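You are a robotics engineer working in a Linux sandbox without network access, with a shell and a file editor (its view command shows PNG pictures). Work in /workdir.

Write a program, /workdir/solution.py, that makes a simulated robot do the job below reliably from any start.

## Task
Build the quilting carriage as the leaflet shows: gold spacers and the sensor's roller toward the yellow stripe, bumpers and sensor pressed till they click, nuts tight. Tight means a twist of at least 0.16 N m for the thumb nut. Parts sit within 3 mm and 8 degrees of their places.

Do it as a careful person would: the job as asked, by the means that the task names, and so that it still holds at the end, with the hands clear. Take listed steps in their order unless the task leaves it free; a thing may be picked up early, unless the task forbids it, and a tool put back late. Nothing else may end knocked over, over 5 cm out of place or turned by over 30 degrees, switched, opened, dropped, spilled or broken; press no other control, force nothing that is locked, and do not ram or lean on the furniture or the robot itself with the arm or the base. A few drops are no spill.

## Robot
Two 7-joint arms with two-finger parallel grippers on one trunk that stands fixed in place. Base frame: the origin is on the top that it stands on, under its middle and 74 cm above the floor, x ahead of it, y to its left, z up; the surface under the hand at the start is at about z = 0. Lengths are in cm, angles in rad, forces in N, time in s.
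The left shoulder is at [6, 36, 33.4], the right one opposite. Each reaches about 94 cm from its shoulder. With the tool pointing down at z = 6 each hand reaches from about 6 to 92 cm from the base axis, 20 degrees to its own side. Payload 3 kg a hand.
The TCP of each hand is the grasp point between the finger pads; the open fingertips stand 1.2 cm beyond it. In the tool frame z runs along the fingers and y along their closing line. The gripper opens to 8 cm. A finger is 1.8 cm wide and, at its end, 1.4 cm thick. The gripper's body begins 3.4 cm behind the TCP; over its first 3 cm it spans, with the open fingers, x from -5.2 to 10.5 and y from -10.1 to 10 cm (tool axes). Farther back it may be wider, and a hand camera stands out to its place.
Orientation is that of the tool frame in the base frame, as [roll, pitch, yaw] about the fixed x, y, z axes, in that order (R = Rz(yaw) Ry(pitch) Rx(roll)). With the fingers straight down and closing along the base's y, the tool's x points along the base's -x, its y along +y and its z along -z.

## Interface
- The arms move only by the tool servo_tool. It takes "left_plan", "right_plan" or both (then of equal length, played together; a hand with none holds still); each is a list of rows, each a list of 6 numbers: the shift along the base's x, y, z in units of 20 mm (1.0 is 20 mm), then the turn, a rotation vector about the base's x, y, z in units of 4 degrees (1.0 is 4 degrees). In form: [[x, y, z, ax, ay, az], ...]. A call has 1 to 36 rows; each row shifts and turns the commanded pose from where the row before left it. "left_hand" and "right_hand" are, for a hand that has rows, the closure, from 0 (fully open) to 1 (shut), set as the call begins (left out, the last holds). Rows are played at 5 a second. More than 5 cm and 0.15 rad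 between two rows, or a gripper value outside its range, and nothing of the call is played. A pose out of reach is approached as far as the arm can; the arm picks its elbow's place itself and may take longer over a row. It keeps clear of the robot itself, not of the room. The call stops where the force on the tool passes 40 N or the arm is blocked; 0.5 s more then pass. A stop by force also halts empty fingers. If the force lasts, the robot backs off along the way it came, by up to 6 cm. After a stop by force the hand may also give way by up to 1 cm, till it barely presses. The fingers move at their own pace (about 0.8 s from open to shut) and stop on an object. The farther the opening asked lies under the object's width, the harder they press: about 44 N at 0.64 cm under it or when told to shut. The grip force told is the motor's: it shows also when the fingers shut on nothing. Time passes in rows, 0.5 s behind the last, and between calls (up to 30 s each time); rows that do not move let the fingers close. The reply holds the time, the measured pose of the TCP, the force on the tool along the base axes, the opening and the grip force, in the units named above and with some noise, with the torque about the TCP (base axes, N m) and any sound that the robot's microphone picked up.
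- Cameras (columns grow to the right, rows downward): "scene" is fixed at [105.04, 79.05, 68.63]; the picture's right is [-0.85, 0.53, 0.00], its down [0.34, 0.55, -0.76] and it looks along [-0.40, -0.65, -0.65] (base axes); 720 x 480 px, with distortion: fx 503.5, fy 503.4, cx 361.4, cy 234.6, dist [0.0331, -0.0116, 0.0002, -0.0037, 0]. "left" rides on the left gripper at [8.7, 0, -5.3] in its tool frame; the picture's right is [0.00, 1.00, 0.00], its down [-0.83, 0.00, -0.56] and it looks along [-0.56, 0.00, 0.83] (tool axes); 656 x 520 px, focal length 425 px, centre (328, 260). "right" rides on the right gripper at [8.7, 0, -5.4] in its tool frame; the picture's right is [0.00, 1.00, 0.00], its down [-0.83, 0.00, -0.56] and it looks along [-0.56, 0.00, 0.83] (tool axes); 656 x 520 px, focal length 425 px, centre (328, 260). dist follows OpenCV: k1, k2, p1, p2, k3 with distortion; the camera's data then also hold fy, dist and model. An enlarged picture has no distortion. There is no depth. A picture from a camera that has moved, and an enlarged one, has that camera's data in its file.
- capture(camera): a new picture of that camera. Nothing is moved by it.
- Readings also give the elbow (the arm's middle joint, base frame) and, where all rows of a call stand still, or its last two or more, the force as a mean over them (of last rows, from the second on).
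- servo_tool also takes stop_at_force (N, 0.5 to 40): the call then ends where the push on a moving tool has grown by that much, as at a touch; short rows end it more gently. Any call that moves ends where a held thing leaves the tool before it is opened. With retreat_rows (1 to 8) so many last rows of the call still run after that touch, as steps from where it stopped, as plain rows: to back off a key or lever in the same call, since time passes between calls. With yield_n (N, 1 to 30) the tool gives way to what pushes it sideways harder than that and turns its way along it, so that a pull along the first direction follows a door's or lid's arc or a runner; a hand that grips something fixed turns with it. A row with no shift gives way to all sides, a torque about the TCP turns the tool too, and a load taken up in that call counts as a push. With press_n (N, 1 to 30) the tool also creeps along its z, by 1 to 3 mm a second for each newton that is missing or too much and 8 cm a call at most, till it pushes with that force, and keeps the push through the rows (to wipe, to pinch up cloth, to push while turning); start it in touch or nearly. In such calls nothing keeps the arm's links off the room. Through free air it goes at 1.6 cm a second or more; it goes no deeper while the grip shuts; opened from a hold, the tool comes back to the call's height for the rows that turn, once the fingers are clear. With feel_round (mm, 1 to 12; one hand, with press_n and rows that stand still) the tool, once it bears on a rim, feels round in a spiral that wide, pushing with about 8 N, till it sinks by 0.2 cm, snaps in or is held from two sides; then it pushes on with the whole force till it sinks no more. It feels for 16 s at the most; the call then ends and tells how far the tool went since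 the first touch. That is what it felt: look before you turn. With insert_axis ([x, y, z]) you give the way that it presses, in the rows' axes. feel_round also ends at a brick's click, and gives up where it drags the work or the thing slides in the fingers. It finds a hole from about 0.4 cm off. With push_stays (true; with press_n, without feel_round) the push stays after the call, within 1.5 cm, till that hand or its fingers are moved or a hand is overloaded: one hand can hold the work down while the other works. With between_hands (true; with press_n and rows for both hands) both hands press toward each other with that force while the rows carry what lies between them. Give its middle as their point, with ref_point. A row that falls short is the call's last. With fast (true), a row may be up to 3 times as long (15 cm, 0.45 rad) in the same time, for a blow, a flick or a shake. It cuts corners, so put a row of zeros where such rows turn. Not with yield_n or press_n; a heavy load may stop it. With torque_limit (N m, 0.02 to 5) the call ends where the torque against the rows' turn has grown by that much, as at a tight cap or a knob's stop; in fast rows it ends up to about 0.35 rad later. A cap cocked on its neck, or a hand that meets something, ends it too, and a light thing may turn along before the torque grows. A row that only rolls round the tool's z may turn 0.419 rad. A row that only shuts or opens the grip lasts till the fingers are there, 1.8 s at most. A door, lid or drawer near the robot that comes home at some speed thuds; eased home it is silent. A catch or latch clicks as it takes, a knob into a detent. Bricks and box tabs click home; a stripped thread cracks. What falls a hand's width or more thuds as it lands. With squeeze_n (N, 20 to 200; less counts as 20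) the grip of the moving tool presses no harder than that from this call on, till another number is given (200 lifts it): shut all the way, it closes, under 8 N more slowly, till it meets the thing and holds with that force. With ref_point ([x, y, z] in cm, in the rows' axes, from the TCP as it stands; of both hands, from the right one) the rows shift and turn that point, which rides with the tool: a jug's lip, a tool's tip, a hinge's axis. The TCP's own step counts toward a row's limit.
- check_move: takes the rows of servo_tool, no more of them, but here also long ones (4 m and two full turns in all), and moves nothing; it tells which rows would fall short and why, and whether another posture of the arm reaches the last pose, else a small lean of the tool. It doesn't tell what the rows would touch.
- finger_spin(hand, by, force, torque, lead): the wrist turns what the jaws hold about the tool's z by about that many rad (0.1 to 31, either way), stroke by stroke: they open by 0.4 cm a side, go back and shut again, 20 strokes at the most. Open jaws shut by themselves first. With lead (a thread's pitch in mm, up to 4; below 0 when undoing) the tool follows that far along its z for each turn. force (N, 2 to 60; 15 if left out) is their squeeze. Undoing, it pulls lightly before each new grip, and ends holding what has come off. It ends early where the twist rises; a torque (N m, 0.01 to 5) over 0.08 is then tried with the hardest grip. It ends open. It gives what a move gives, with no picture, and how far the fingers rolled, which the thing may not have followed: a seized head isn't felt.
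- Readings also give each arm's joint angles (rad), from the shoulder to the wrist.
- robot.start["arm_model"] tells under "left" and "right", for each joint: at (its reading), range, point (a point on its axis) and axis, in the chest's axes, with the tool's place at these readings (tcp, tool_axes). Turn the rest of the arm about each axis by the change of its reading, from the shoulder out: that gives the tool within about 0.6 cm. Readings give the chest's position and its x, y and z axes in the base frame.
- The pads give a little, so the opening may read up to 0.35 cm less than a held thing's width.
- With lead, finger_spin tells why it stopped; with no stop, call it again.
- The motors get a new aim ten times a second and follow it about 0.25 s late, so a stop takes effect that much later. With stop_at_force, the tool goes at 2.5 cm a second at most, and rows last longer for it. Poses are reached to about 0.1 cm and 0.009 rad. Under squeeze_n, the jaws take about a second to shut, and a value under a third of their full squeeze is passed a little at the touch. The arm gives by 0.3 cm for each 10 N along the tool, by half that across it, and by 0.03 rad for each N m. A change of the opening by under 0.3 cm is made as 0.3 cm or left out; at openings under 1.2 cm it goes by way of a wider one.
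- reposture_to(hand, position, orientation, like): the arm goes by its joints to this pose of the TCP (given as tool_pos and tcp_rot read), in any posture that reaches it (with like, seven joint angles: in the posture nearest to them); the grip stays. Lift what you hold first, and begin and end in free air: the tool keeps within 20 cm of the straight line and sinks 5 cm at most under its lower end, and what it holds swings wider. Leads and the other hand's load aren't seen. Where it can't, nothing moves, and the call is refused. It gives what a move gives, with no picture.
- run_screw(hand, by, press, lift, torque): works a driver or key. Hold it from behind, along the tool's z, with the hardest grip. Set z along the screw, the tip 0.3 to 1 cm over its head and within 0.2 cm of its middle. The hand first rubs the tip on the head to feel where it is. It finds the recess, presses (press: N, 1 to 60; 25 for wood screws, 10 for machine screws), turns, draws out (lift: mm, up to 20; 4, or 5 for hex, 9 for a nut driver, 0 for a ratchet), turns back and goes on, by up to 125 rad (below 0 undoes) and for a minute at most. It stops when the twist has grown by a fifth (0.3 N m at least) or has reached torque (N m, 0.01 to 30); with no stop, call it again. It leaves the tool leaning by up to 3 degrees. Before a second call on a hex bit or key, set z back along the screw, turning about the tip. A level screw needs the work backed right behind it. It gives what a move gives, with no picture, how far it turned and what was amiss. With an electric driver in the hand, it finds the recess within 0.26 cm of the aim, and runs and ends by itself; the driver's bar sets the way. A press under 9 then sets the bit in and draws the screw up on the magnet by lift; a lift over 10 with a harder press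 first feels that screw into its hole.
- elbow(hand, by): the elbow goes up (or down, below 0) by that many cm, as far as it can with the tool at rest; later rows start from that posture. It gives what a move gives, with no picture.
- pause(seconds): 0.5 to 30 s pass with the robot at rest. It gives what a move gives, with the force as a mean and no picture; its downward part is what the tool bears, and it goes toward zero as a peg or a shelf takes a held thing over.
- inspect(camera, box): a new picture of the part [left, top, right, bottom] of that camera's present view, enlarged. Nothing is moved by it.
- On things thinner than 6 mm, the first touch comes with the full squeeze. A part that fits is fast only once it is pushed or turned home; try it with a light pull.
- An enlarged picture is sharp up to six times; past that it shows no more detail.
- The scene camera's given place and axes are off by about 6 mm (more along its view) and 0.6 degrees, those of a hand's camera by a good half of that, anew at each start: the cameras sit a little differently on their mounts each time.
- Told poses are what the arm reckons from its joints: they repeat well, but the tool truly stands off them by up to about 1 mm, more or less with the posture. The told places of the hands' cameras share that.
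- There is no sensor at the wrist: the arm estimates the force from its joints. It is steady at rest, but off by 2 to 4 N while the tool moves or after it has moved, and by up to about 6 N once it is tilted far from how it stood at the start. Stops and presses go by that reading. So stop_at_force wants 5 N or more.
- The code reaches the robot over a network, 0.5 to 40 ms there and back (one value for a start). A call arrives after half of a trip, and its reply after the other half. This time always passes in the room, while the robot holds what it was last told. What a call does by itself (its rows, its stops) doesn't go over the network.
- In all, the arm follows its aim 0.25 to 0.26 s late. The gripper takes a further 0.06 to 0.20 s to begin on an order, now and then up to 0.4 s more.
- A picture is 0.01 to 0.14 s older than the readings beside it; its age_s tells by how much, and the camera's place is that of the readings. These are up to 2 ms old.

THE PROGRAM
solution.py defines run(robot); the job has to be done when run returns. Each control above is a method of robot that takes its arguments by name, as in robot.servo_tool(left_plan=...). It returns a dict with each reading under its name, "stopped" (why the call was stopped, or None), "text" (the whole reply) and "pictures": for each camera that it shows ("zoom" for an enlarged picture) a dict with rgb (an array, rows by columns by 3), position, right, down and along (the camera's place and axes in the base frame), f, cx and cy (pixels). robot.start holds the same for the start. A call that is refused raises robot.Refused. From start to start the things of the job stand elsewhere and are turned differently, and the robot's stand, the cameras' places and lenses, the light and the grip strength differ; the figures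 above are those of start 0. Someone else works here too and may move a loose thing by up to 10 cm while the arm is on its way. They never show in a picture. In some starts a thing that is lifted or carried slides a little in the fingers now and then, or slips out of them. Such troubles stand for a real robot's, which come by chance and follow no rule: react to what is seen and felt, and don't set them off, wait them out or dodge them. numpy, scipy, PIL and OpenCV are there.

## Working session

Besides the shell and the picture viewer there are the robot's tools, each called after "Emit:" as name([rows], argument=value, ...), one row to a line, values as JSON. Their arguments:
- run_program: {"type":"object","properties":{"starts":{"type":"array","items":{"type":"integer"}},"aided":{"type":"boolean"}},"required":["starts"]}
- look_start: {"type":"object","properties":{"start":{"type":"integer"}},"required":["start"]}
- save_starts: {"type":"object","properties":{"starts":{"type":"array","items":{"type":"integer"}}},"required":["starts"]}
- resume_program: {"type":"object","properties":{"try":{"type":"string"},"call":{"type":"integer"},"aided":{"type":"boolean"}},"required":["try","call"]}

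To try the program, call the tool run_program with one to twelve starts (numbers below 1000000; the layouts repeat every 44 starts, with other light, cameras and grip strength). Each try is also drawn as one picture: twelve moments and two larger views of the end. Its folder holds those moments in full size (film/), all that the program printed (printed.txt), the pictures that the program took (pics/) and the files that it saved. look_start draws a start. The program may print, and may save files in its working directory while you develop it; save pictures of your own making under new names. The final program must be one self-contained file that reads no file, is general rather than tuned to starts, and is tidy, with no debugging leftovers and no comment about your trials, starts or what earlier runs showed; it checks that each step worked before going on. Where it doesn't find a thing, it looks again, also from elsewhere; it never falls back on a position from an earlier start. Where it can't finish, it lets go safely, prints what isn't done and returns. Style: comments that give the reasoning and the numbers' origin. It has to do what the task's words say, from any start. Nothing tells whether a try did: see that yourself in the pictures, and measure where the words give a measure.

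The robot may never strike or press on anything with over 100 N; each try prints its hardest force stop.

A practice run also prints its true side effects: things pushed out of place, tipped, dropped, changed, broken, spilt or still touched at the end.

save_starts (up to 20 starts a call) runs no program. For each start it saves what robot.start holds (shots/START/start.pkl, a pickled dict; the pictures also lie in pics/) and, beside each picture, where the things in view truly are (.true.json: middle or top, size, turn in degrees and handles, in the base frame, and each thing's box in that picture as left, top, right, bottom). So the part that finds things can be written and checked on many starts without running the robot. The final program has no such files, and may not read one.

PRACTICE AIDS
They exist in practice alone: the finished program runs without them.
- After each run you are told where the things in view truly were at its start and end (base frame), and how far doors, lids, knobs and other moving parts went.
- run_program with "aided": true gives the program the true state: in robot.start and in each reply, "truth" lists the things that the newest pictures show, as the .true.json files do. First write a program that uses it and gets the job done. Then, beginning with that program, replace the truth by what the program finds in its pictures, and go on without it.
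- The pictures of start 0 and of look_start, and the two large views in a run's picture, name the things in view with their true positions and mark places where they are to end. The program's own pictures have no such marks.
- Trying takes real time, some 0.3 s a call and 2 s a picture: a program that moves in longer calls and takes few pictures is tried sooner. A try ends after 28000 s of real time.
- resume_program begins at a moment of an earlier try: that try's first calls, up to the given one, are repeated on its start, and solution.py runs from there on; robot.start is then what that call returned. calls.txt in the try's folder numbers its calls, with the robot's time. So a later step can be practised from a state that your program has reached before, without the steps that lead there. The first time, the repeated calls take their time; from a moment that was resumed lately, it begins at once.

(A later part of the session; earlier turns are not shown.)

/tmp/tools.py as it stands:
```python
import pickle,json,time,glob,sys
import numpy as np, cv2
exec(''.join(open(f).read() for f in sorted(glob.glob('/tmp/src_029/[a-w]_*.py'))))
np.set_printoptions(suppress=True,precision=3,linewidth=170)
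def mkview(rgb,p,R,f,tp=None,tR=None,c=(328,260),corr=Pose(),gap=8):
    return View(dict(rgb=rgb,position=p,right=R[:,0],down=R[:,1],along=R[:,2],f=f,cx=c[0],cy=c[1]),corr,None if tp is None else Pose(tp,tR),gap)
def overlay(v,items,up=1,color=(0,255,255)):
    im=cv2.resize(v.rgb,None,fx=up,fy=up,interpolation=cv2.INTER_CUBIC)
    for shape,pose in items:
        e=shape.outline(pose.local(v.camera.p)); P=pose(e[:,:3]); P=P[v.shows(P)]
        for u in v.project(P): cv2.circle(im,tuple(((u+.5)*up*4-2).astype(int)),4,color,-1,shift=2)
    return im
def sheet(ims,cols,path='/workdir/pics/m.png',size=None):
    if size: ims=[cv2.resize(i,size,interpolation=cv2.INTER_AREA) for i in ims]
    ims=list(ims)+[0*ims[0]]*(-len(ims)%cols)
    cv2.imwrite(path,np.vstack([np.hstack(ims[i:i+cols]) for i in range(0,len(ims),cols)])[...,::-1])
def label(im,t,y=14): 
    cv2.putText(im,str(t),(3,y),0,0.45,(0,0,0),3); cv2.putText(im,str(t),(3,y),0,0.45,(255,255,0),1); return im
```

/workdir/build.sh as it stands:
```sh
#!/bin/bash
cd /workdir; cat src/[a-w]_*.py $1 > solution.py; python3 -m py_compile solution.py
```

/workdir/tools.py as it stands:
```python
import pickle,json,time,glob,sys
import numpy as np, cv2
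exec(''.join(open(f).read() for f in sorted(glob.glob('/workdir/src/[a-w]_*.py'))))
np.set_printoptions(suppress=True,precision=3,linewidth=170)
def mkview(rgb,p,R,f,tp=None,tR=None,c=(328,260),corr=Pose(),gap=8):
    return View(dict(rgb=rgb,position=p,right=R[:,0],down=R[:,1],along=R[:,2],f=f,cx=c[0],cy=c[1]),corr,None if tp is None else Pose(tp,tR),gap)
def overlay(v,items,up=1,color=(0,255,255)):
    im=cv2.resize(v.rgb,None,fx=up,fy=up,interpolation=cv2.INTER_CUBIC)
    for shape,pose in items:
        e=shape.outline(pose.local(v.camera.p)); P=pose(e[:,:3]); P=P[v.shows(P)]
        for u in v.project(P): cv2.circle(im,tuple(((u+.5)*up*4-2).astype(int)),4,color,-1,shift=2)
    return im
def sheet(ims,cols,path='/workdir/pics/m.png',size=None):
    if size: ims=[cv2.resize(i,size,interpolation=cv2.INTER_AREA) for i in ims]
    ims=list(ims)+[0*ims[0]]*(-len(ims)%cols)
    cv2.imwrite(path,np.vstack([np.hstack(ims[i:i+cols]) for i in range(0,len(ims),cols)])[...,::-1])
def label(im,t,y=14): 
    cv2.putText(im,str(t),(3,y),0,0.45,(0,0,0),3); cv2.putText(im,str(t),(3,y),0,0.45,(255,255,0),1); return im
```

```bash
cd /workdir && cat src/k_build.py
```

```text
# ---------------------------------------------------------------- getting about and looking round

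def fit_plate(view, shape, guess, loosely=False):
    """The plate's pose from one wide picture, or None; `loosely` while the camera's own pose is in doubt."""
    play = (1, 1, 0.6, 1, 1, 2) if loosely else (1, 1, 0.05, 0.05, 0.05, 2)
    edges = EdgeSearch(view, guess.p, 2.0)
    guesses = [pose for pose in (guess, spot_plate([view])) if pose is not None]
    starts = [edges.slide(shape, rough @ Pose(z * UP, turn_z(turn))) for rough in guesses
              for z in ((-0.6, 0, 0.6) if loosely else (0,)) for turn in (-3, -1.5, 0, 1.5, 3)]
    starts = [pose for _, pose in sorted(starts, key=lambda item: -item[0])[:5]]
    support, pose = best_fit(view, shape, starts, play, reaches=(0.4, 0.4, 0.3, 0.3, 0.2, 0.15, 0.1, 0.08))
    log("plate", round(support, 2), pose.p, round(pose.yaw, 2))
    return pose if support > (0.65 if loosely else 0.5) else None


def solve_mount(sightings):
    """The camera's correction and the plate's pose that make (told camera, plate, doubt) sightings agree."""
    def plate(x):
        return Pose(x[6:9], spin([x[10], x[11], 0]) @ turn_z(x[9]))

    def misses(x):
        out = [x[:3] / 0.35, x[3:6] / 0.006, x[8:9] / 0.1, x[10:] / 0.003]    # the stated play of mounts and arms
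        for told, seen, doubt in sightings:
            miss = plate(x).inverse() @ told @ Pose(x[:3], spin(x[3:6])) @ told.inverse() @ seen
            out += [miss.p / doubt, Rotation.from_matrix(miss.R).as_rotvec() / 0.002]
        return np.concatenate(out)

    x = least_squares(misses, np.r_[np.zeros(6), sightings[0][1].p, sightings[0][1].yaw, 0, 0], x_scale="jac").x
    x = least_squares(misses, x, x_scale="jac", loss="soft_l1").x
    log("calib", x.round(3), np.abs(misses(x)[9:]).max().round(2), len(sightings))
    if np.abs(misses(x)[9:]).max() > 10:
        raise Trouble("the plate did not stay put while a camera was calibrated")
    return Pose(x[:3], spin(x[3:6])), Pose(x[6:9], turn_z(x[9]))


class Rig:
    """The two arms at the table. One works at a time while the other waits at its side."""

    def __init__(self, robot):
        self.robot = robot
        self.arms = [Arm(robot, "left"), Arm(robot, "right")]
        self.world = None
        self.grip = None    # on what is being carried
        self.plate_moved = False
        self.tours = 0
        self.failures = []    # the places where fetching a part went wrong
        self.searched = None  # the kind for which the plate has been searched since the last survey

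    def park(self, arm):
        """Takes a hand aside and unwinds its arm. With no straight way there, it rises and goes by its joints."""
        if not arm.parked:
            aside = Stance(arm.shoulder * [1, 1, 0] + [33, 22 * arm.sign, 34], 20 * arm.sign)
            path = self.world.route(arm, aside)
            rises = ([arm.stance.at_height(z)] for z in (36, 30, 24))
            arm.move(path or next(filter(arm.can_follow, rises), [arm.stance]))
            if (not path or abs(arm.joints[2]) > 0.4) and not arm.reposture(aside) and not path:
                raise Trouble(f"the {arm.side} hand cannot be taken aside")
            arm.parked = True

    def go(self, arm, goal, opening=None, down=0.0):
        """Takes a hand to a stance, if there is a way there that leaves room for going on `down`."""
        for other in self.arms:
            if other is not arm:
                self.park(other)
        path = self.world.route(arm, goal, [self.grip.part] if self.grip else [], down)
        if path is not None:
            arm.move(path, opening)
            if arm.sag > 4:
                arm.lift_elbow()
        return path is not None

    def face(self, point, distance, leans=(10, 25, -10, 45, -25), unlike=()):
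        """Aims a hand camera at a point, with the least moving and from another side than the views `unlike`."""
        for arm in self.arms:
            # Long travel winds up the third joint, and that swings the elbow down toward the leaflet.
            if abs(arm.joints[2]) > 1.0:
                self.park(arm)
        options, posts = [], self.world.posts()
        for arm, yaw, (rank, lean) in itertools.product(self.arms, range(0, 360, 20), enumerate(leans)):
            # The fingers hide the picture's foot, so the point is put a little above its middle.
            stance = Stance.placing(CAMERA_AT + distance * (CAMERA_LOOKS + [0.1, 0, 0.07]), point, yaw, lean)
            stance.yaw = arm.unwound(stance.p, yaw)
            eye = stance.pose(CAMERA_AT)
            new_side = all(angle_between(eye - point, view.camera.p - point) > 18 for view in unlike)
            if new_side and arm.slack(stance) > 0.5 and self.world.hand_room(arm, stance, posts) > 1.5:
                cost = abs(stance.yaw - arm.stance.yaw) / 6 + flat_distance(stance.p, arm.stance.p) / 3 + 20 * rank
                cost += 12 * arm.parked + 4 * max(0, 4 - arm.slack(stance)) + 120 * self.world.screened(point, eye)
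                options.append((cost, len(options), arm, stance))
        refusals = dict.fromkeys(self.arms, 0)
        for _, _, arm, stance in sorted(options):
            if refusals[arm] < 4 and self.go(arm, stance):
                return arm
            refusals[arm] += 1
        raise Trouble("no hand camera gets a view of the place")

    def find_plate(self):
        """Finds the plate in the start's pictures, else in new ones from higher up."""
        plate = spot_plate([View(picture) for picture in self.robot.start["pictures"].values()])
        for out in (0, 10, -8):
            if plate is not None:
                break
            views = [View(self.robot.capture(camera="scene")["pictures"]["scene"])]
            for arm in self.arms:
                arm.move([arm.stance.at_height(38), Stance([42 + out, 8 + 24 * arm.sign, 42], -20 * arm.sign, 10)])
                views.append(arm.look())
            plate = spot_plate(views)
        if plate is None:
            raise Trouble("the carriage plate is not to be seen")
        self.world = World(plate)

    def check_plate(self):
        """Measures the plate anew, for it is not fixed."""
        world, views = self.world, []
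        shape = plate_shape([(*world.plate.pose.local([x, y, 0])[:2], r, top) for x, y, r, top in world.fitted_posts()])
        for distance in (28, 28, 38):
            views.append(self.face(world.on_plate((0, 0), 2), distance, unlike=views).look())
            pose = fit_plate(views[-1], shape, world.plate.pose)
            if pose is not None:
                self.plate_moved = False
                return world.move_plate(Pose(pose.p * [1, 1, 0], turn_z(pose.yaw)))
        raise Trouble("the carriage plate is not to be seen")

    def calibrate(self, arm):
        """Finds how the camera truly sits on the hand.

        The hand turns over the plate about its own axis. That moves the last joint alone, so the
        arm's errors stay the same; two leaning views, in which they do not, tell the camera's height.
        """
        over, views, sightings = self.world.on_plate((0, 0), 17), [], []
        for turn, lean in ((-130, 0), (-45, 0), (45, 0), (130, 0), (130, 22), (130, -18)):
            stance = Stance(over, arm.middle_yaw(over) - turn * arm.sign, lean)
            if self.go(arm, stance.shifted(0.3 * lean * heading(stance.yaw))):
                views.append(arm.look())
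                guess = sightings[-1][1] if sightings else self.world.plate.pose
                pose = fit_plate(views[-1], plate_shape(), guess, loosely=True)
                if pose is not None:
                    sightings.append((views[-1].told, pose, 0.06 if lean else 0.015))
                    self.world.plate.pose = Pose(pose.p * [1, 1, 0], turn_z(pose.yaw))
        if len(sightings) < 4:
            raise Trouble(f"too few views of the plate to calibrate the {arm.side} camera")
        arm.correction, plate = solve_mount(sightings)
        arm.mat = np.median([view.mat for view in views], 0)
        # The plate lies on z = 0, so the height found for it is the arm's own error.
        arm.bias = arm.bias - plate.p[2] * UP
        arm.read(arm.reply)
        arm.take_stock()
        self.world.plate.pose = Pose(plate.p * [1, 1, 0], plate.R)

    def view_of(self, point):
        """A wide picture round a point, about 13 px to the cm, in a list; empty if no camera gets there."""
        try:
            return [self.face(point, 33, leans=(22, 8, -10, 40, -25)).look()]
        except Trouble as trouble:
            print(f"one place was left out of the tour: {trouble}")
            return []

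    def tour(self):
        """Eight pictures spread over the working area; each tour looks from other places."""
        offset = ((0, 0), (3, 8), (-4, -7))[self.tours % 3]
        self.tours += 1
        stops = [(x, y) for k, y in enumerate((42, 15, -12, -39)) for x in ((-11, 10) if k % 2 else (10, -11))]
        return [view for stop in stops for view in self.view_of(self.world.on_plate(np.add(stop, offset), 0))]

    def fill_gaps(self, views):
        """Adds pictures of the largest patches of the working area that the views show badly or not at all."""
        world = self.world
        points = world.plate.pose([[x, y, 1] for x in range(-28, 25, 2) for y in range(-54, 53, 2)])
        points, known = points[(world.leaflet_room(points) > 1) & (points[:, 0] > 0)], 0
        for _ in range(6):
            for view in views[known:]:
                hidden = view.sample(view.silhouette(world.leaflet_sheet()), view.project(points)[None])[0] > 0
                far = np.linalg.norm(points - view.camera.p, axis=1) > 55    # under 8 px to the cm
                points = points[~view.shows(points, border=25) | hidden | far]
                if len(points) < 6:
                    return
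            near, known = np.linalg.norm(points[:, None] - points, axis=2) < 10, len(views)
            patch = near[near.sum(1).argmax()]
            if patch.sum() < 6:
                return
            log("gap", points[patch].mean(0), patch.sum(), len(points))
            views += self.view_of(points[patch].mean(0))
            if patch.all():
                return
            points = points[~patch]

    def survey(self):
        """Looks over the table and lists what is on it."""
        world, views = self.world, self.tour()
        world.leaflet = find_leaflet(views, world)
        self.fill_gaps(views)
        world.boards = [find_board(views, world, HOLDER, HOLDER_HALF, HOLDER_TOP, 1),
                        find_board(views, world, TRAY, TRAY_HALF, TRAY_TOP, -1)]
        world.chart = table_chart(world, 2)
        world.bare, world.cloth = bare_mat(views, world.chart), cloth_map(views, world.chart)
        world.parts, world.bumps, self.searched = find_parts(views, world), [], None
        log("survey", [(part.kind.name[:4], round(float(part.score), 2), part.pose.p[:2].round().tolist()) for part in world.parts if part.score > 0.3])
```

```bash
cd /workdir && cat src/l_job.py
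```

```text
# ---------------------------------------------------------------- handling the parts

CLEAR_SIGN = 0.5    # in the survey most parts score 0.6 and more, lettering and glints up to 0.45


class Blocked(Trouble):
    """There is no room for the fingers."""


class Handler(Rig):
    """Measures loose parts, picks them up and lays them down."""

    def close_look(self, arm, part, views, reach):
        """Adds a close picture of a part to `views` and locates the part in them: (score, pose)."""
        near = part.pose.p
        views.append(arm.look(near, part.kind.radius + reach + 0.5))
        score, pose = locate(views, part.kind, near, self.world, reach, part.pose if part.located else None)
        log("look", part.kind.name, round(score, 2), pose.p, round(pose.tilt), len(views))
        show(views[-1], [(part.kind.shape, pose)], "look")
        return score, pose

    def examine(self, part):
        """Measures a part, and its close neighbours, since the fingers must pass between them. Tells if it is there."""
        views = []
        # A clear sighting scores 1.1 to 1.5 and bare ground under 0.6. Steel on its rim needs a second side.
        for needed in (1.05, 0.8, 0.75):
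            arm = self.face(part.pose.p, 19, unlike=views)
            score, pose = self.close_look(arm, part, views, 1.6)
            if score > needed or (score < 0.45 and len(views) > 1):
                break
        if score <= needed:
            self.world.parts.remove(part)
            return False
        part.pose, part.located, part.doubtful, part.score = pose, True, False, score
        self.world.add(part)
        for other in self.neighbours(part):
            if not other.located:
                score, found = self.close_look(arm, other, [], 1.6)
                if score > 1.0:
                    other.pose, other.located = found, True
        return True

    def neighbours(self, part):
        """The loose parts that leave less than a finger's thickness and its play beside a part, the nearest first."""
        gaps = {other: flat_distance(other.pose.p, part.pose.p) - other.kind.radius - part.kind.radius
                for other in self.world.parts if other is not part and not other.doubtful}
        return sorted((other for other in gaps if gaps[other] < 2.6), key=gaps.get)

    def get_over(self, part, slot):
        """Brings an open hand over a part by the best plan that the arm can follow. Gives that plan."""
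        refused = []
        for grip, landing in plans(self.world, part, slot, self.arms):
            sort = (grip.arm, landing is None, grip.rough)
            if refused.count(sort) < 3:
                log("plan", grip.arm.side, grip.stance.p, round(grip.stance.yaw), grip.stance.lean, round(grip.opening, 1), round(grip.room, 2), "ROUGH" * grip.rough, landing and (landing.stance.p, round(landing.stance.yaw), landing.stance.lean, round(grip.tilt(landing.stance.lean)), landing.hole), round(time.time() - T0))
                arrived = self.go(grip.arm, grip.stance.shifted(5 * UP), grip.opening, down=5)
                if arrived and grip.arm.can_follow([grip.stance]):
                    return grip, landing
                refused.append(sort)
        raise Blocked(f"the fingers cannot get at a {part.kind.name}")

    def take(self, part, slot):
        """Picks a part up, with a last look from just above it. Gives the landing planned for it, if any."""
        views = []
        for _ in range(4):
            grip, landing = self.get_over(part, slot)
            arm, before = grip.arm, part.pose
            score, pose = self.close_look(arm, part, views, 0.6)
            # Steel on its rim mirrors the ground, and a stack may block the view; then the first measure stands.
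            if score > 0.9:
                part.pose = pose
            elif score < 0.6 and self.world.screened(before.p, views[-1].camera.p) < 0.2 \
                    and best_fit(views[-1], part.kind.shape, [before], (0.1, 0.1, 0.1, 3, 3, 3))[0] < 0.6:
                self.world.parts.remove(part)
                raise Missing(f"a {part.kind.name} has been moved")
            turned = min(angle_between(part.pose.axis, sign * before.axis) for sign in (1, -1))
            if np.linalg.norm(part.pose.p - before.p) < 0.3 and turned < 7:
                break
        else:
            raise Trouble(f"a {part.kind.name} does not lie still")
        goal = grip.stance.shifted(part.pose.p - before.p)
        arm.approach(goal, (2.6, 1.9))
        if arm.feel(goal) and arm.pose.p[2] > goal.p[2] + 0.25:
            raise Missing(f"the fingers met something on the way down to a {part.kind.name}")
        if grip.held.p[2] > DEEPEST + 0.1 and part.kind is WASHER:
            arm.feel(goal.shifted(-0.8 * UP), step=0.1)
        self.close_on(grip)
        return landing

    def close_on(self, grip):
        arm, part = grip.arm, grip.part
        planned = grip.held.p[1]
        grip.held = arm.pose.inverse() @ part.pose
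        grip.held.p[1] = planned    # the fingers centre it between them
        arm.set_fingers(0)
        # The pads give by up to 0.35 cm; a hexagon may turn from its corners onto its flats.
        least = 1.0 if grip.rough else min(grip.width, part.kind.width) - 0.4
        if not least < arm.gap < grip.width + 0.2:
            raise Missing(f"the fingers did not close on a {part.kind.name}")
        self.grip, arm.holding = grip, True
        way_out = self.world.way_out(part)
        if way_out.any():
            arm.feel(arm.stance.shifted(way_out + 0.1 * UP), step=0.25)
        arm.move([arm.stance.shifted(1.2 * UP)], shift=0.4)
        arm.move([arm.stance.shifted(2.5 * UP)], shift=1.2)

    def check_grip(self, view):
        """Measures how the part sits in the fingers: as it was taken, sunk by its weight, or slid any way."""
        grip, shape, tool = self.grip, self.grip.part.kind.shape, view.tool
        taken = tool @ grip.held
        sunk = [taken.shifted(-by * UP) for by in (-0.2, 0.15, 0.3, 0.45, 0.6, 0.8)]
        slid = [tool @ Pose(grip.held.p + (x, 0, z), spin([0, np.radians(pitch), 0]) @ grip.held.R)
                for x in (-0.3, 0, 0.3) for z in (-0.25, 0, 0.25, 0.5) for pitch in (-15, 0, 15)]
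        support, pose = 0.0, taken
        for starts, play in (([taken], (0.06, 0.06, 0.06, 1, 3, 3)), (sunk, (0.03, 0.06, 0.15, 1, 3, 3)),
                             (slid, (0.2, 0.06, 0.2, 2, 8, 3))):
            fit = best_fit(view, shape, starts, play, frame=tool.R)
            log("grip", round(fit[0], 2), (tool.inverse() @ fit[1]).p - grip.held.p, round(angle_between(fit[1].axis, taken.axis), 1))
            # One picture tells little about the distance, so a freer fit is believed only if it is clearly better.
            if fit[0] > support + 0.13:
                support, pose = fit
        if support < 0.45:
            raise Trouble(f"a {grip.part.kind.name} cannot be made out in the fingers")
        grip.held = tool.inverse() @ pose

    def sight(self, mark, pose):
        """One picture of the held part and of a stud's tip or a hole under it. Gives where that is."""
        arm = self.grip.arm
        view = arm.look((arm.pose(self.grip.held.p) + pose.p) / 2, 3.8)
        self.check_grip(view)
        starts = [pose.shifted([x, y, 0]) for x, y in itertools.product((0, -0.25, 0.25, -0.5, 0.5), repeat=2)]
        support, found = best_fit(view, mark, starts, (0.3, 0.3, 0.01, 0.01, 0.01, 0.01))
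        log("sight", round(support, 2), found.p - pose.p)
        show(view, [(self.grip.part.kind.shape, arm.pose @ self.grip.held), (mark, found)], "sight")
        if support < 0.4:
            raise Missing("a stud or hole is not where it was")
        return found.p

    def let_go(self, rest):
        """Opens the fingers just clear of the part and lifts them off."""
        grip, self.grip = self.grip, None
        grip.part.pose = rest
        grip.arm.lift_off(grip.width + 0.9)

    def stand_in_hole(self, landing):
        """Feels a bumper's stem into a hole of the holder board."""
        grip, arm = self.grip, self.grip.arm
        seen = self.sight(holes_shape(0.475), Pose(landing.hole))
        if grip.tilt(landing.stance.lean) > 25:
            raise Trouble("a bumper has turned in the fingers")
        # The camera looks almost level here and cannot tell the range. So the board's known place
        # gives the first guess along the line of sight, and the stem tries nearer and farther.
        ray = unit(seen - arm.pose(CAMERA_AT))
        hole = seen + ray * ((landing.hole - seen) @ ray)
        for farther in (0, 0.25, -0.25, 0.5, -0.5):
            point = hole + farther * unit(ray * [1, 1, 0])
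            goal = Stance.placing(grip.held(STEM_TIP), point, landing.stance.yaw, landing.stance.lean)
            arm.approach(goal, (1.0, 0.55, 0.25))
            if not arm.feel(goal.shifted(-0.5 * UP), step=0.15) or arm.pose.p[2] < goal.p[2] - 0.25:
                log("stem", farther, hole - landing.hole)
                return
            arm.move([arm.stance.shifted(0.6 * UP)])
        raise Trouble("a bumper's stem missed the holder's hole")

    def set_down(self, landing, surely_free=False):
        arm, goal = self.grip.arm, landing.stance
        if not self.go(arm, goal.shifted(3 * UP), down=3):
            self.world.bumps.append([*landing.rest.p[:2], 2.0, 0.0])
            raise Trouble("there is no way to the place for setting a part down")
        if landing.hole is not None:
            self.stand_in_hole(landing)
        # A part that has slid in the fingers mostly touches under 0.5 cm early; more may be something in the way.
        elif arm.feel(goal, step=0.25) and arm.pose.p[2] > goal.p[2] + 0.8 and not surely_free:
            self.world.bumps.append([*landing.rest.p[:2], 4.0, 3.0])
            raise Missing("the place for setting a part down is taken")
        self.let_go(landing.rest)

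    def put_away(self):
        """Lays down what is held, as level as the hand can: in a free place, or else where it came from."""
        grip = self.grip
        lean = 0 if grip.part.kind is BUMPER or grip.rough else min(range(-30, 41, 10), key=grip.tilt)
        for landing in itertools.islice(flat_landings(self.world, grip, lean), 1):
            try:
                return self.set_down(landing)
            except Trouble:
                if not grip.arm.holding:
                    raise
                grip.arm.move([grip.arm.stance.shifted(3 * UP)])
        self.set_down(Landing(grip.stance, grip.origin), surely_free=True)

    def make_room(self, part):
        """Takes a neighbour out of the way of a part that the fingers cannot get at."""
        for other in self.neighbours(part):
            if not self.examine(other):
                return
            try:
                return self.set_down(self.take(other, None))
            except Blocked:
                continue
        raise Blocked(f"the fingers cannot get at a {part.kind.name}")

    def search_plate(self, kind):
        """Looks closely on and round the fitted wheels and the sensor, where the survey may miss a fallen part."""
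        world, found = self.world, []
        for base in [part for part in world.fitted if part.kind in (SENSOR, WHEEL)]:
            top = base.pose.p + (base.kind.above + 0.5) * UP
            view = self.face(top, 20).look(top, 5.5)
            strays = find_strays(view, kind, world)
            log("top", base.pose.p, [(round(p.score, 2), world.plate.pose.local(p.pose.p).round(1).tolist(), round(p.pose.tilt)) for p in strays], round(time.time() - T0))
            show(view, [(kind.shape, p.pose) for p in strays], "top")
            found += strays
        for part in sorted(found, key=lambda part: part.score):    # the clearest sighting of a part stands
            world.add(part)
        for part in found:
            if part in world.parts:
                self.examine(part)
        self.searched = kind

    def choose(self, slot):
        """Finds and measures the handiest part for a slot, after looking for any that may have fallen in the way."""
        world, kind = self.world, slot.kind

        def cost(part):
            return self.failures_near(part) + 1.5 * part.doubtful + 2 * max(0, 0.6 - part.score) \
                - 0.5 * part.located + flat_distance(part.pose.p, slot.pose(world).p) / 60

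        def candidates():
            return [part for part in world.parts if part.kind is kind]

        if all(part.doubtful for part in candidates()):
            self.survey()
        if sum(part.score > CLEAR_SIGN for part in candidates()) < world.loose(kind) and self.searched is not kind:
            self.search_plate(kind)
        for part in sorted(candidates(), key=cost):
            if self.examine(part):
                return part
            self.failures.append(part.pose.p)
            if part.score > CLEAR_SIGN and not part.doubtful and world.plate.outside(part.pose.p) > 0:
                raise Missing(f"a {kind.name} has been moved")
        raise Missing(f"no {kind.name} is to be seen")

    def failures_near(self, part):
        return sum(flat_distance(point, part.pose.p) < 2 for point in self.failures)

    def fetch(self, slot):
        """Gets a part into the fingers, level and ready for its slot; it is laid down anew as often as that takes."""
        part = self.choose(slot)
        try:
            for _ in range(7):
                try:
                    landing = self.take(part, slot)
                except Blocked:
                    self.make_room(part)
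                else:
                    if landing is None:
                        return
                    self.set_down(landing)
                if not self.examine(part):
                    raise Missing(f"a {slot.kind.name} is not where it was left")
            raise Trouble(f"a {slot.kind.name} would not lie level")
        except Trouble:
            self.failures.append(part.pose.p)
            raise


# ---------------------------------------------------------------- building

THREAD = 37.0    # rad from where a nut takes to where it seats: 0.73 cm
TORQUE = 0.28    # N m: the task's 0.16 and the 0.1 that the wrist's reading may be off; the fingers slip from 0.3


class Job(Handler):
    def __init__(self, robot):
        super().__init__(robot)
        self.todo = leaflet_order()
        self.placed = None    # the grip by which a part was brought to the slot in work, till it has been checked there

    def mount(self, slot):
        """Fits the held part and lets go of it."""
        grip, arm, kind, world = self.grip, self.grip.arm, slot.kind, self.world
        stance, low = mounting_stance(world, grip, slot), np.array([0, 0, -kind.below])
        mark = world.plate.pose @ Pose([*slot.at, slot.entry])
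        # The camera looks under the part at about 45 degrees, so that hovers a good radius over the mark.
        hover = 2.5 if kind is SENSOR else max(2.0, kind.radius + 0.8)
        try:
            over = stance and Stance.placing(grip.held(low), mark.p + hover * UP, stance.yaw)
            if stance is None or not self.go(arm, over, down=over.p[2] - stance.p[2]):
                raise Trouble(f"there is no way to the place of the {slot}")
        finally:    # a part that slips out over its stud may fall onto it
            self.placed = grip if slot.on_stud and flat_distance(arm.pose.p, mark.p) < 2 else None
        point = self.sight(slot.mark, mark)
        if grip.tilt() > (4 if kind is NUT else 12):
            raise Trouble(f"a {kind.name} has turned in the fingers")
        lean = -grip.pitch() if grip.tilt() > 3 and kind is not NUT else 0
        yaw = stance.yaw + (wrap(mark.yaw - (arm.pose @ grip.held).yaw) if kind is SENSOR else 0)
        entry = Stance.placing(grip.held(low), point, yaw, lean)
        seated = entry.shifted((slot.seat - slot.entry + kind.shoulder - kind.below) * UP)
        arm.sounds = ""
        arm.approach(entry, (1.0, 0.55, 0.25))
        if kind is NUT:
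            self.start_nut(entry)
            return self.screw_down(arm, np.r_[point[:2], seated.p[2]], THREAD)
        # Chamfers pull the part in from 1.5 mm off, which takes about 10 N against the arm's give.
        arm.feel(entry.shifted(-min(0.9, entry.p[2] - seated.p[2] - 0.25) * UP), 12, step=0.15)
        entered = self.feel_round(entry.p[2] - 0.3)
        if not slot.on_stud:    # its catch may be what holds it up; the click will tell
            self.press_home(seated)
        elif entered:
            arm.feel(arm.stance.at_height(release_height(grip, slot)))
        else:
            raise Trouble(f"a {kind.name} did not go onto its stud")
        self.placed = grip
        self.let_go(slot.pose(world))

    def feel_round(self, height):
        """Feels round with a part that stands on a rim and so keeps the hand over `height`. Tells if it went in."""
        arm = self.grip.arm
        if arm.pose.p[2] > height:
            arm.play([arm.aim] * 3, press_n=8, feel_round=4)
            log("ROUND", short(arm.reply)[0], arm.pose.p[2] - height)
            arm.take_stock()
        return arm.pose.p[2] <= height

    def start_nut(self, entry):
        """Sets the held nut on its stud's chamfer, where it stays by itself."""
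        arm = self.grip.arm
        if not arm.feel(entry.shifted(-0.8 * UP), step=0.15) or arm.pose.p[2] > entry.p[2] + 0.3:
            raise Missing("a thumb nut did not come to rest on its stud")
        log("nut touch", arm.pose.p - entry.p)
        if not self.feel_round(entry.p[2] - NUT_START / 3):
            raise Trouble("a thumb nut did not go onto its stud")
        self.grip, arm.holding = None, False
        arm.move([arm.stance.at_height(arm.pose.p[2] - 0.06)])    # 2 N of the arm's give, for the thread to take

    def press_home(self, seated):
        """Presses till the catch snaps. The arm gives 0.3 cm for each 10 N, so the aim lies under the seat."""
        arm = self.grip.arm
        for force in (30, 38):
            arm.feel(arm.stance.at_height(seated.p[2] - 1.9), force, step=0.15)
            if "snap" in arm.sounds or "click" in arm.sounds:
                break
        else:
            raise Trouble(f"the {self.grip.part.kind.name} did not click")
        if not arm.reply["stopped"]:
            arm.move([arm.stance.at_height(arm.pose.p[2] + 0.1)])

    def screw_down(self, arm, seat, way):
        """Runs the held nut down about `way` rad, till the TCP is at `seat`, then tightens it and lifts off."""
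        turned = 0.0
        while turned < THREAD + 35:
            # Weak fingers slip on the ribs at about TORQUE. Once they have had a good try at that, less will do.
            rolled, tight = arm.spin(10.0, TORQUE if turned < way + 10 else 0.8 * TORQUE)
            turned += max(rolled, 2.0)
            if arm.gap < NUT.width - 0.4:
                raise Missing("the fingers lost a thumb nut")
            if tight and turned > way - 4:    # any earlier, it has only caught on something
                log("TIGHT", turned)
                return arm.lift_off(NUT.width + 0.9)
            # The hand wanders by up to 1 mm a stroke; it would drag the loose plate along or climb off the nut.
            height = max(0, way - turned) * PITCH / (2 * np.pi)
            arm.move([Stance(seat + height * UP, arm.stance.yaw)], NUT.width + 0.9)
        raise Trouble("a thumb nut does not get tight")

    def come_back(self, slot):
        """Returns to a part that was left on its stud when something went wrong, to bring it down from there."""
        self.check_plate()
        arm, seat = self.placed.arm, slot.pose(self.world).p + DEPTHS[slot.kind] * UP
        stance = Stance(seat + 0.4 * UP, arm.middle_yaw(seat) + 45 * arm.sign)
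        if not self.go(arm, stance.shifted(5 * UP), slot.kind.width + 1.4, down=5):
            raise Trouble(f"there is no way to the place of the {slot}")
        if slot.kind is NUT:
            if not arm.feel(stance):
                arm.set_fingers(NUT.width - 0.8)
            if abs(arm.gap - NUT.width) > 0.4:
                self.placed = None
                raise Missing("a thumb nut has come off its stud")
            self.screw_down(arm, seat, 0)
        elif slot.kind is WASHER:    # it may hang askew on the thread; fingers astride the stud tap it down
            arm.set_fingers(1.4)
            arm.feel(stance.at_height(slot.seat + TIP), 10, step=0.25)
            log("TAP", arm.pose.p[2] - TIP)
            arm.move([stance.shifted(5 * UP)])
            arm.set_fingers(slot.kind.width + 1.4)

    def check_seat(self, slot):
        """Looks whether the part just let go sits in its place, and whether the plate has moved."""
        world, kind, seated = self.world, slot.kind, slot.pose(self.world)
        arm, part = self.placed.arm, self.placed.part
        view = arm.look(seated.p, 3.4)
        edges, flat = EdgeSearch(view, seated.p, 1.2), (0.3, 0.3, 0.01, 1, 1, 10)
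        turns = (0, 15, 30, 45) if kind is GOLD else (0,)
        starts = [edges.slide(kind.shape, seated @ Pose(R=turn_z(turn)))[1] for turn in turns]
        support, pose = best_fit(view, kind.shape, starts + [seated], flat)
        log("VERIFY", slot, round(support, 2), pose.p - seated.p, round(pose.tilt, 1), round(wrap(pose.yaw - seated.yaw)))
        show(view, [(kind.shape, pose)], "verify")
        if slot.on_stud:    # what has clicked sits
            # Seen aslant, a part that hangs too high seems to lie beside the stud's tip, or a nut beside its wheel.
            shape, z = (WHEEL.shape, 3.0) if kind is NUT else (slot.mark, STUD_TOP)
            starts = [Pose([at[0] + x, at[1] + y, z])
                      for at in (pose.p, seated.p) for x, y in itertools.product((0, -0.3, 0.3), repeat=2)]
            axis = best_fit(view, shape, starts, flat)[1]
            log("axis", round(flat_distance(axis.p, pose.p), 2))
            if support < (0.58 if kind is WASHER else 0.5) or flat_distance(axis.p, pose.p) > 0.25:
                # A nut may be on its thread, so it must not be pulled. Anything else counts as loose again.
                self.placed = self.placed if kind is NUT else None
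                raise Missing(f"the {slot} does not sit right")
        part.pose, self.placed = seated, None
        world.parts = [other for other in world.parts if other is not part]
        world.fitted.append(part)
        self.plate_moved = kind is NUT or flat_distance(pose.p, seated.p) > 0.35

    def recover(self, trouble):
        """Gets the hands empty and clear after a step went wrong, and looks round again if things have moved."""
        if self.grip is not None and not self.grip.arm.holding:
            self.grip = None
        for arm in self.arms:
            if arm.pose.p[2] < 8.5:
                if not arm.holding:
                    arm.set_fingers(max(arm.opening, min(arm.gap + 1, FULL_GAP)))
                arm.move([arm.stance.at_height(9)], shift=1)
        if self.grip is not None:
            self.placed = None
            self.put_away()
        if isinstance(trouble, Missing) and self.placed is None:
            self.check_plate()
            self.survey()

    def insist(self, step, tries):
        """Does a step, recovering from what goes wrong in it or in the recovery itself. Tells whether it was done."""
        trouble = None
        for _ in range(tries):
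            try:
                if trouble is not None:
                    self.recover(trouble)
                step()
                return True
            except (Trouble, self.robot.Refused, ValueError, cv2.error) as new:    # the last two: a fit has run wild
                log("TROUBLE", new)
                print(f"trouble: {new}")
                trouble = new
        return False

    def fit(self, slot):
        log("=====", slot, max(arm.reply["time_s"] for arm in self.arms), round(time.time() - T0))
        if self.placed is None:
            if self.plate_moved:
                self.check_plate()
            self.fetch(slot)
            self.mount(slot)
        else:
            self.come_back(slot)
        self.check_seat(slot)

    def withdraw(self):
        """Leaves the hands empty and clear of the work."""
        self.recover(None)
        for arm in self.arms if self.world else ():
            self.park(arm)

    def build(self):
        """Works through the leaflet as far as it gets; each step needs the one before it."""
        left, right = self.arms
        preparations = (self.find_plate, lambda: self.calibrate(right), lambda: self.calibrate(left), self.survey)
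        if all(self.insist(step, 3) for step in preparations):
            while self.todo and self.insist(lambda: self.fit(self.todo[0]), 10):
                print(f"fitted: {self.todo.pop(0)}")


def run(robot):
    job = Job(robot)
    try:
        job.build()
    finally:
        if not job.insist(job.withdraw, 3):
            print("the hands could not be taken clear")
        log("GIVEUP" if job.todo else "DONE", round(time.time() - T0))
        print("not done: " + "; ".join(map(str, job.todo)) if job.todo else "the carriage is built")
```

```bash
cd /workdir && cat src/x_rec.py; echo ------; cat t7.py; echo ------; cat k5.py; echo -----; cat k6.py; echo ----; cat lg.sh; cat ed.py
```

```text
def record(robot, job):
    import pickle
    records = []
    read0, play0 = Arm.read, Arm.play
    def read1(arm, reply):
        read0(arm, reply)
        odd = [l for l in reply["text"].split("\n") if "leant" in l or "touch" in l and "stopped" not in l]
        if odd:
            log("ODD", odd, arm.joints)
            print("ODD", odd, reply["time_s"])
    def play1(arm, poses, opening=None, **options):
        before, aim = list(arm.joints), arm.aim
        try:
            return play0(arm, poses, opening, **options)
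        finally:
            L = job.world.leaflet if job.world else Pose()
            records.append(dict(side=arm.side, q0=before, q1=list(arm.joints), poses=[(p.p - arm.bias, p.R) for p in [aim] + poses], options=options,
                                stopped=arm.reply["stopped"], t=arm.reply["time_s"], leaflet=(L.p, L.R), pose=(arm.pose.p - arm.bias, arm.pose.R)))
    Arm.read, Arm.play = read1, play1
    def finish():
        pickle.dump(dict(model=robot.start["arm_model"], chest=robot.start["chest position"], records=records), open("rec.pkl", "wb"))
        text = robot.pause(seconds=0.5)["text"]
        print("END", [l for l in text.split("\n") if "so far" in l])
    return finish


def run(robot):
    job = Job(robot)
    job.todo = job.todo[:11]
    import builtins
    globals()["print"] = lambda *a, **k: None if a and str(a[0]).startswith("fitted") else builtins.print(*a, **k)
    finish = record(robot, job)
    job.build()
    job.insist(job.withdraw, 2)
    finish()
    print("LEFT", len(job.todo))
------
from t6 import *
import tools; tools.log=lambda *a:None
class FakeRobot:
    class Refused(Exception): pass
    def __init__(s,st): s.start=pickle.load(open(f'shots/{st}/start.pkl','rb'))
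for st in sys.argv[1:]:
    w,items=loadclose(st); d=pickle.load(open(f'runs/012_start{st}/tour.pkl','rb')); T=[V(v) for v in d['views']]
    w.chart=table_chart(w,2); w.bare=bare_mat(T,w.chart); w.cloth=cloth_map(T,w.chart)
    P=find_parts(T,w)
    arms=[Arm(FakeRobot(st),s) for s in ('left','right')]
    w.parts=[Part(k,locate([a],k,p,w)[1],located=True) for k,p,a,b in items]
    for part in w.parts:
        if part.level and part.kind in (NUT,WASHER,SENSOR) and 0: continue
        slot=[s for s in leaflet_order() if s.kind is part.kind][0]; t=time.time()
        g,l=next(plans(w,part,slot,arms),(None,None))
        print(st,part.kind.name[:6],part.pose.p.round(1),round(part.pose.tilt),'->',g and (g.arm.side,round(g.stance.yaw),g.stance.lean,round(float(g.opening),1),round(float(g.room),2),round(float(g.held.p[2]),2)),l and (l.stance.p.round(1),round(l.stance.yaw),l.stance.lean,round(g.tilt(l.stance.lean)),l.hole is not None),f'{time.time()-t:.1f}s')
------
from k1 import *
import solution as S, sys
def spheres(c,q,sign):
    P,A,p,R=c.fk(q)
    back=-A[4]*np.sign(A[4]@(P[4]-P[3])); inward=-sign*A[5]; w=P[4]
    pts=[w,w+8*inward,w+8*inward+7*back,w+7*inward+14*back,w+4*inward+20*back,w+26*back,w+32*back,P[3]+6*A[3],P[3]-6*A[3],
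         *np.linspace(P[0],P[2],5)[1:],p-21*R[:,2],p-25*R[:,2]]
    return np.array(pts),np.array([5.5,6,5,5,5.5,6,6.5,6.5,6.5,6.5,6.5,6.5,6.5,5.5,5])
def sheet(L,pts):
    q=L.local(pts); up=np.array([-0.5,0,0.866])
    return np.linalg.norm([q@S.LEAFLET_FACE,np.maximum(np.abs(q[:,1])-21,0),np.maximum(np.abs(q@up-15)-15,0)],axis=0)
if __name__=='__main__':
    out=[]
    for f,c,r in load(sys.argv[1] if len(sys.argv)>1 else 'runs/038_*'):
        if r['t']<110: continue
        L=S.Pose(*r['leaflet']); sign=1 if r['side']=='left' else -1
        q=np.array(r['q0']); best=(99,0)
        qs=[]
        if not r['stopped']:
            for p,R in r['poses'][1:]: q=c.step(q,p,R,np.ones(7),n=2); qs.append(q)
        for q in qs+[r['q1']]:
            pts,rad=spheres(c,q,sign); d=sheet(L,pts)-rad; best=min(best,(d.min(),d.argmin()))
        out.append((best,f,r))
    out.sort(key=lambda o:o[0]); seen={}
    for (d,k),f,r in out[:400]:
        key=(f,round(r['t']/20))
        if key in seen or d>3.5: continue
        seen[key]=1
        R=r['pose'][1]; print(round(d,1),k,f,r['t'],r['side'],np.array(r['q1']),r['pose'][0],round(S.bearing(R[:,1])-90),(r['stopped'] or '')[:20])
-----
from tools import *
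import k1
class FakeRobot:
    def __init__(s,st): s.start=pickle.load(open(f'shots/{st}/start.pkl','rb'))
arms={s:Arm(FakeRobot(7),s) for s in('left','right')}
E=[];D=[];rows=[]
for f in sorted(glob.glob('runs/038_*/rec.pkl')):
    d=pickle.load(open(f,'rb'))
    for s in arms: arms[s].chain=Chain(d['model'][s],d['chest'])
    for r in d['records']:
        a=arms[r['side']]; q=np.array(r['q0'])
        if not r['stopped'] and not r['options'] and len(r['poses'])>6:
            for p,R in r['poses'][1:]: q=a.chain.toward(q,Pose(p,R))
            E.append(np.abs(q-r['q1']).max())
        w=World(Pose()); w.leaflet=Pose(*r['leaflet'])
        P,A,T=a.chain.place(np.array(r['q1'])); real=w.link_room(a.balls(P[4],P[3],A[5]))
        yaw=bearing(T.R[:,1])-90; lean=np.degrees(np.arcsin(-T.axis@heading(yaw)))
        nom=w.link_room(a.links(Stance(T.p,yaw,lean)))
        if min(real,nom)<3 and r['t']>110: rows.append((real,nom,f[5:17],r['t'],r['side'],T.p.round(1),round(yaw),round(lean)))
print(np.percentile(E,[50,90,97,99,100]))
seen=set()
for row in sorted(rows,key=lambda r:r[0]):
    k=(row[2],round(row[3]/30))
    if k not in seen: seen.add(k); print(round(row[0],1),round(row[1],1),*row[2:])
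----
#!/bin/bash
grep -v "^   [lr] \|^    \[v\|^plate\|^leaflet\|^survey\|^look\|^sight\|^grip" runs/$1/log.txt | cut -c1-${2:-200}
def sub(f,a,b,n=1):
    s=open('/workdir/src/'+f).read(); assert s.count(a)>=1,(f,a); open('/workdir/src/'+f,'w').write(s.replace(a,b) if n==0 else s.replace(a,b,n))
def between(f,a,b,new):
    s=open('/workdir/src/'+f).read(); i=s.index(a); j=s.index(b,i+1) if b else len(s); open('/workdir/src/'+f,'w').write(s[:i]+new+s[j:])
```

```bash
cd /workdir && ./build.sh && timeout 550 python t7.py 7 3 2>&1 | cut -c1-200
```

```text
7 bumper [70.2 57.1  1. ] 90 -> ('left', -50, 41.0, 3.2, 0.29, 0.84) (array([58.7, 47.6,  2.9]), -75, -38.0, 11, True) 0.1s
7 thumb  [62.6 55.2  1.1] 0 -> ('left', 0, 0.0, 3.9, 0.27, 0.6) None 0.0s
7 sensor [49.7 47.2  2.1] 0 -> ('left', -1, 0.0, 5.6, 0.21, 0.62) None 0.0s
7 thumb  [53.1 40.2  2.3] 0 -> ('left', -30, 0.0, 3.9, 0.38, 0.6) None 0.0s
7 thumb  [58.7 40.2  2.3] 0 -> ('left', 0, 0.0, 3.9, 0.38, 0.6) None 0.0s
7 washer [47.5 34.4  2.1] 0 -> ('left', 0, 0.0, 3.4, 0.58, 0.9) None 0.0s
7 thumb  [42.  33.7  1.1] 0 -> ('left', -165, 0.0, 3.9, 0.79, 0.6) None 0.1s
7 bumper [69.2 27.6  1. ] 90 -> ('left', 21, 15.0, 3.2, 1.11, 0.48) (array([ 57.4, -10.4,   2.5]), 30, 15.0, 90, False) 0.2s
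7 round  [41.8 16.8  0.6] 0 -> ('left', 0, 15.0, 3.2, 0.9, 1.0) (array([ 51.8, -10.1,   2.5]), 0, 15.0, 0, False) 0.7s
7 gold s [71.2 13.5  0.6] 0 -> ('left', -33, 0.0, 3.2, 0.23, 0.86) None 0.0s
7 round  [39.9  9.9  0.6] 0 -> ('left', -30, 30.0, 3.2, 0.17, 1.0) (array([ 52. , -10.1,   2.6]), -30, 30.0, 0, False) 0.7s
7 gold s [42.1  4.9  0.6] 0 -> ('left', 3, 15.0, 3.2, 0.68, 1.0) (array([ 51.8, -10.1,   2.5]), 0, 15.0, 0, False) 0.2s
7 wheel [71.7 -3.6  0.8] 0 -> ('left', 0, 0.0, 6.0, 1.12, 0.66) None 0.0s
7 wheel [ 32.2 -10.6   0.8] 0 -> ('right', 90, -15.0, 6.0, 0.7, 0.75) (array([52. , -9.9,  2.5]), 90, -15.0, 0, False) 1.0s
7 wheel [ 67.7 -12.7   1.5] 20 -> ('right', -1, 15.0, 6.0, 0.19, 0.66) (array([ 59.5, -10.1,   2.3]), 0, -4.0, 1, False) 0.1s
7 wheel [ 50.9 -21.1   1.6] 0 -> ('left', 0, 0.0, 6.0, 0.19, 0.66) None 0.0s
3 bumper [62.2 58.2  1. ] 90 -> ('left', 108, 51.0, 3.2, 0.3, 0.89) (array([58.6, 47.8,  2.9]), -60, -38.0, 1, True) 0.1s
3 thumb  [44.6 54.   1.3] 90 -> ('left', -79, -25.0, 3.9, 1.09, 0.6) (array([56. , 65.4,  1.7]), 30, 46.0, 19, False) 0.3s
3 bumper [57.7 53.8  1. ] 89 -> ('left', -93, 0.0, 3.7, 1.14, 0.58) (array([35.3, 42.7,  1.6]), 0, 6.0, 89, False) 0.3s
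3 sensor [50.  47.1  2.1] 0 -> ('left', -1, 0.0, 5.6, 0.21, 0.62) None 0.0s
3 thumb  [53.3 40.1  2.3] 0 -> ('left', -30, 0.0, 3.9, 0.38, 0.6) None 0.0s
3 thumb  [58.9 40.2  2.3] 0 -> ('left', 0, 0.0, 3.9, 0.38, 0.6) None 0.0s
3 washer [47.7 34.3  2.1] 0 -> ('left', 15, 0.0, 3.4, 0.58, 0.9) None 0.0s
3 thumb  [43.9 31.2  2.5] 26 -> ('left', 38, 0.0, 3.9, 0.71, 0.6) (array([ 59.5, -14.8,   2.5]), 30, 26.0, 0, False) 0.3s
3 round  [42.8 22.9  0.6] 0 -> ('left', 0, 0.0, 3.2, 1.08, 0.86) None 0.1s
3 wheel [72.5  2.8  0.9] 3 -> ('left', 0, 0.0, 6.0, 1.25, 0.66) None 0.1s
3 wheel [58.6 -5.1  1.6] 0 -> ('left', -15, 0.0, 6.0, 0.2, 0.66) None 0.0s
3 round  [74.9 -4.1  0.6] 0 -> ('right', -30, 0.0, 3.2, 1.94, 0.86) None 0.1s
3 wheel [ 47.2 -13.3   1.6] 0 -> ('left', -15, 0.0, 6.0, 0.2, 0.66) None 0.0s
3 gold s [ 71.5 -14.7   0.6] 0 -> ('right', 3, 0.0, 3.2, 2.53, 0.86) (array([ 59.3, -15. ,   2.3]), 0, 0.0, 0, False) 0.1s
3 gold s [ 35.2 -18.6   0.6] 0 -> ('right', -13, 15.0, 3.2, 1.89, 1.0) (array([ 57.1, -15. ,   2.5]), 0, 15.0, 0, False) 0.2s
3 wheel [ 51.1 -21.3   1.6] 0 -> ('left', -15, 0.0, 6.0, 0.2, 0.66) None 0.0s
```

```bash
cd /workdir && ./build.sh src/x_rec.py
```

```text
(no output)
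```

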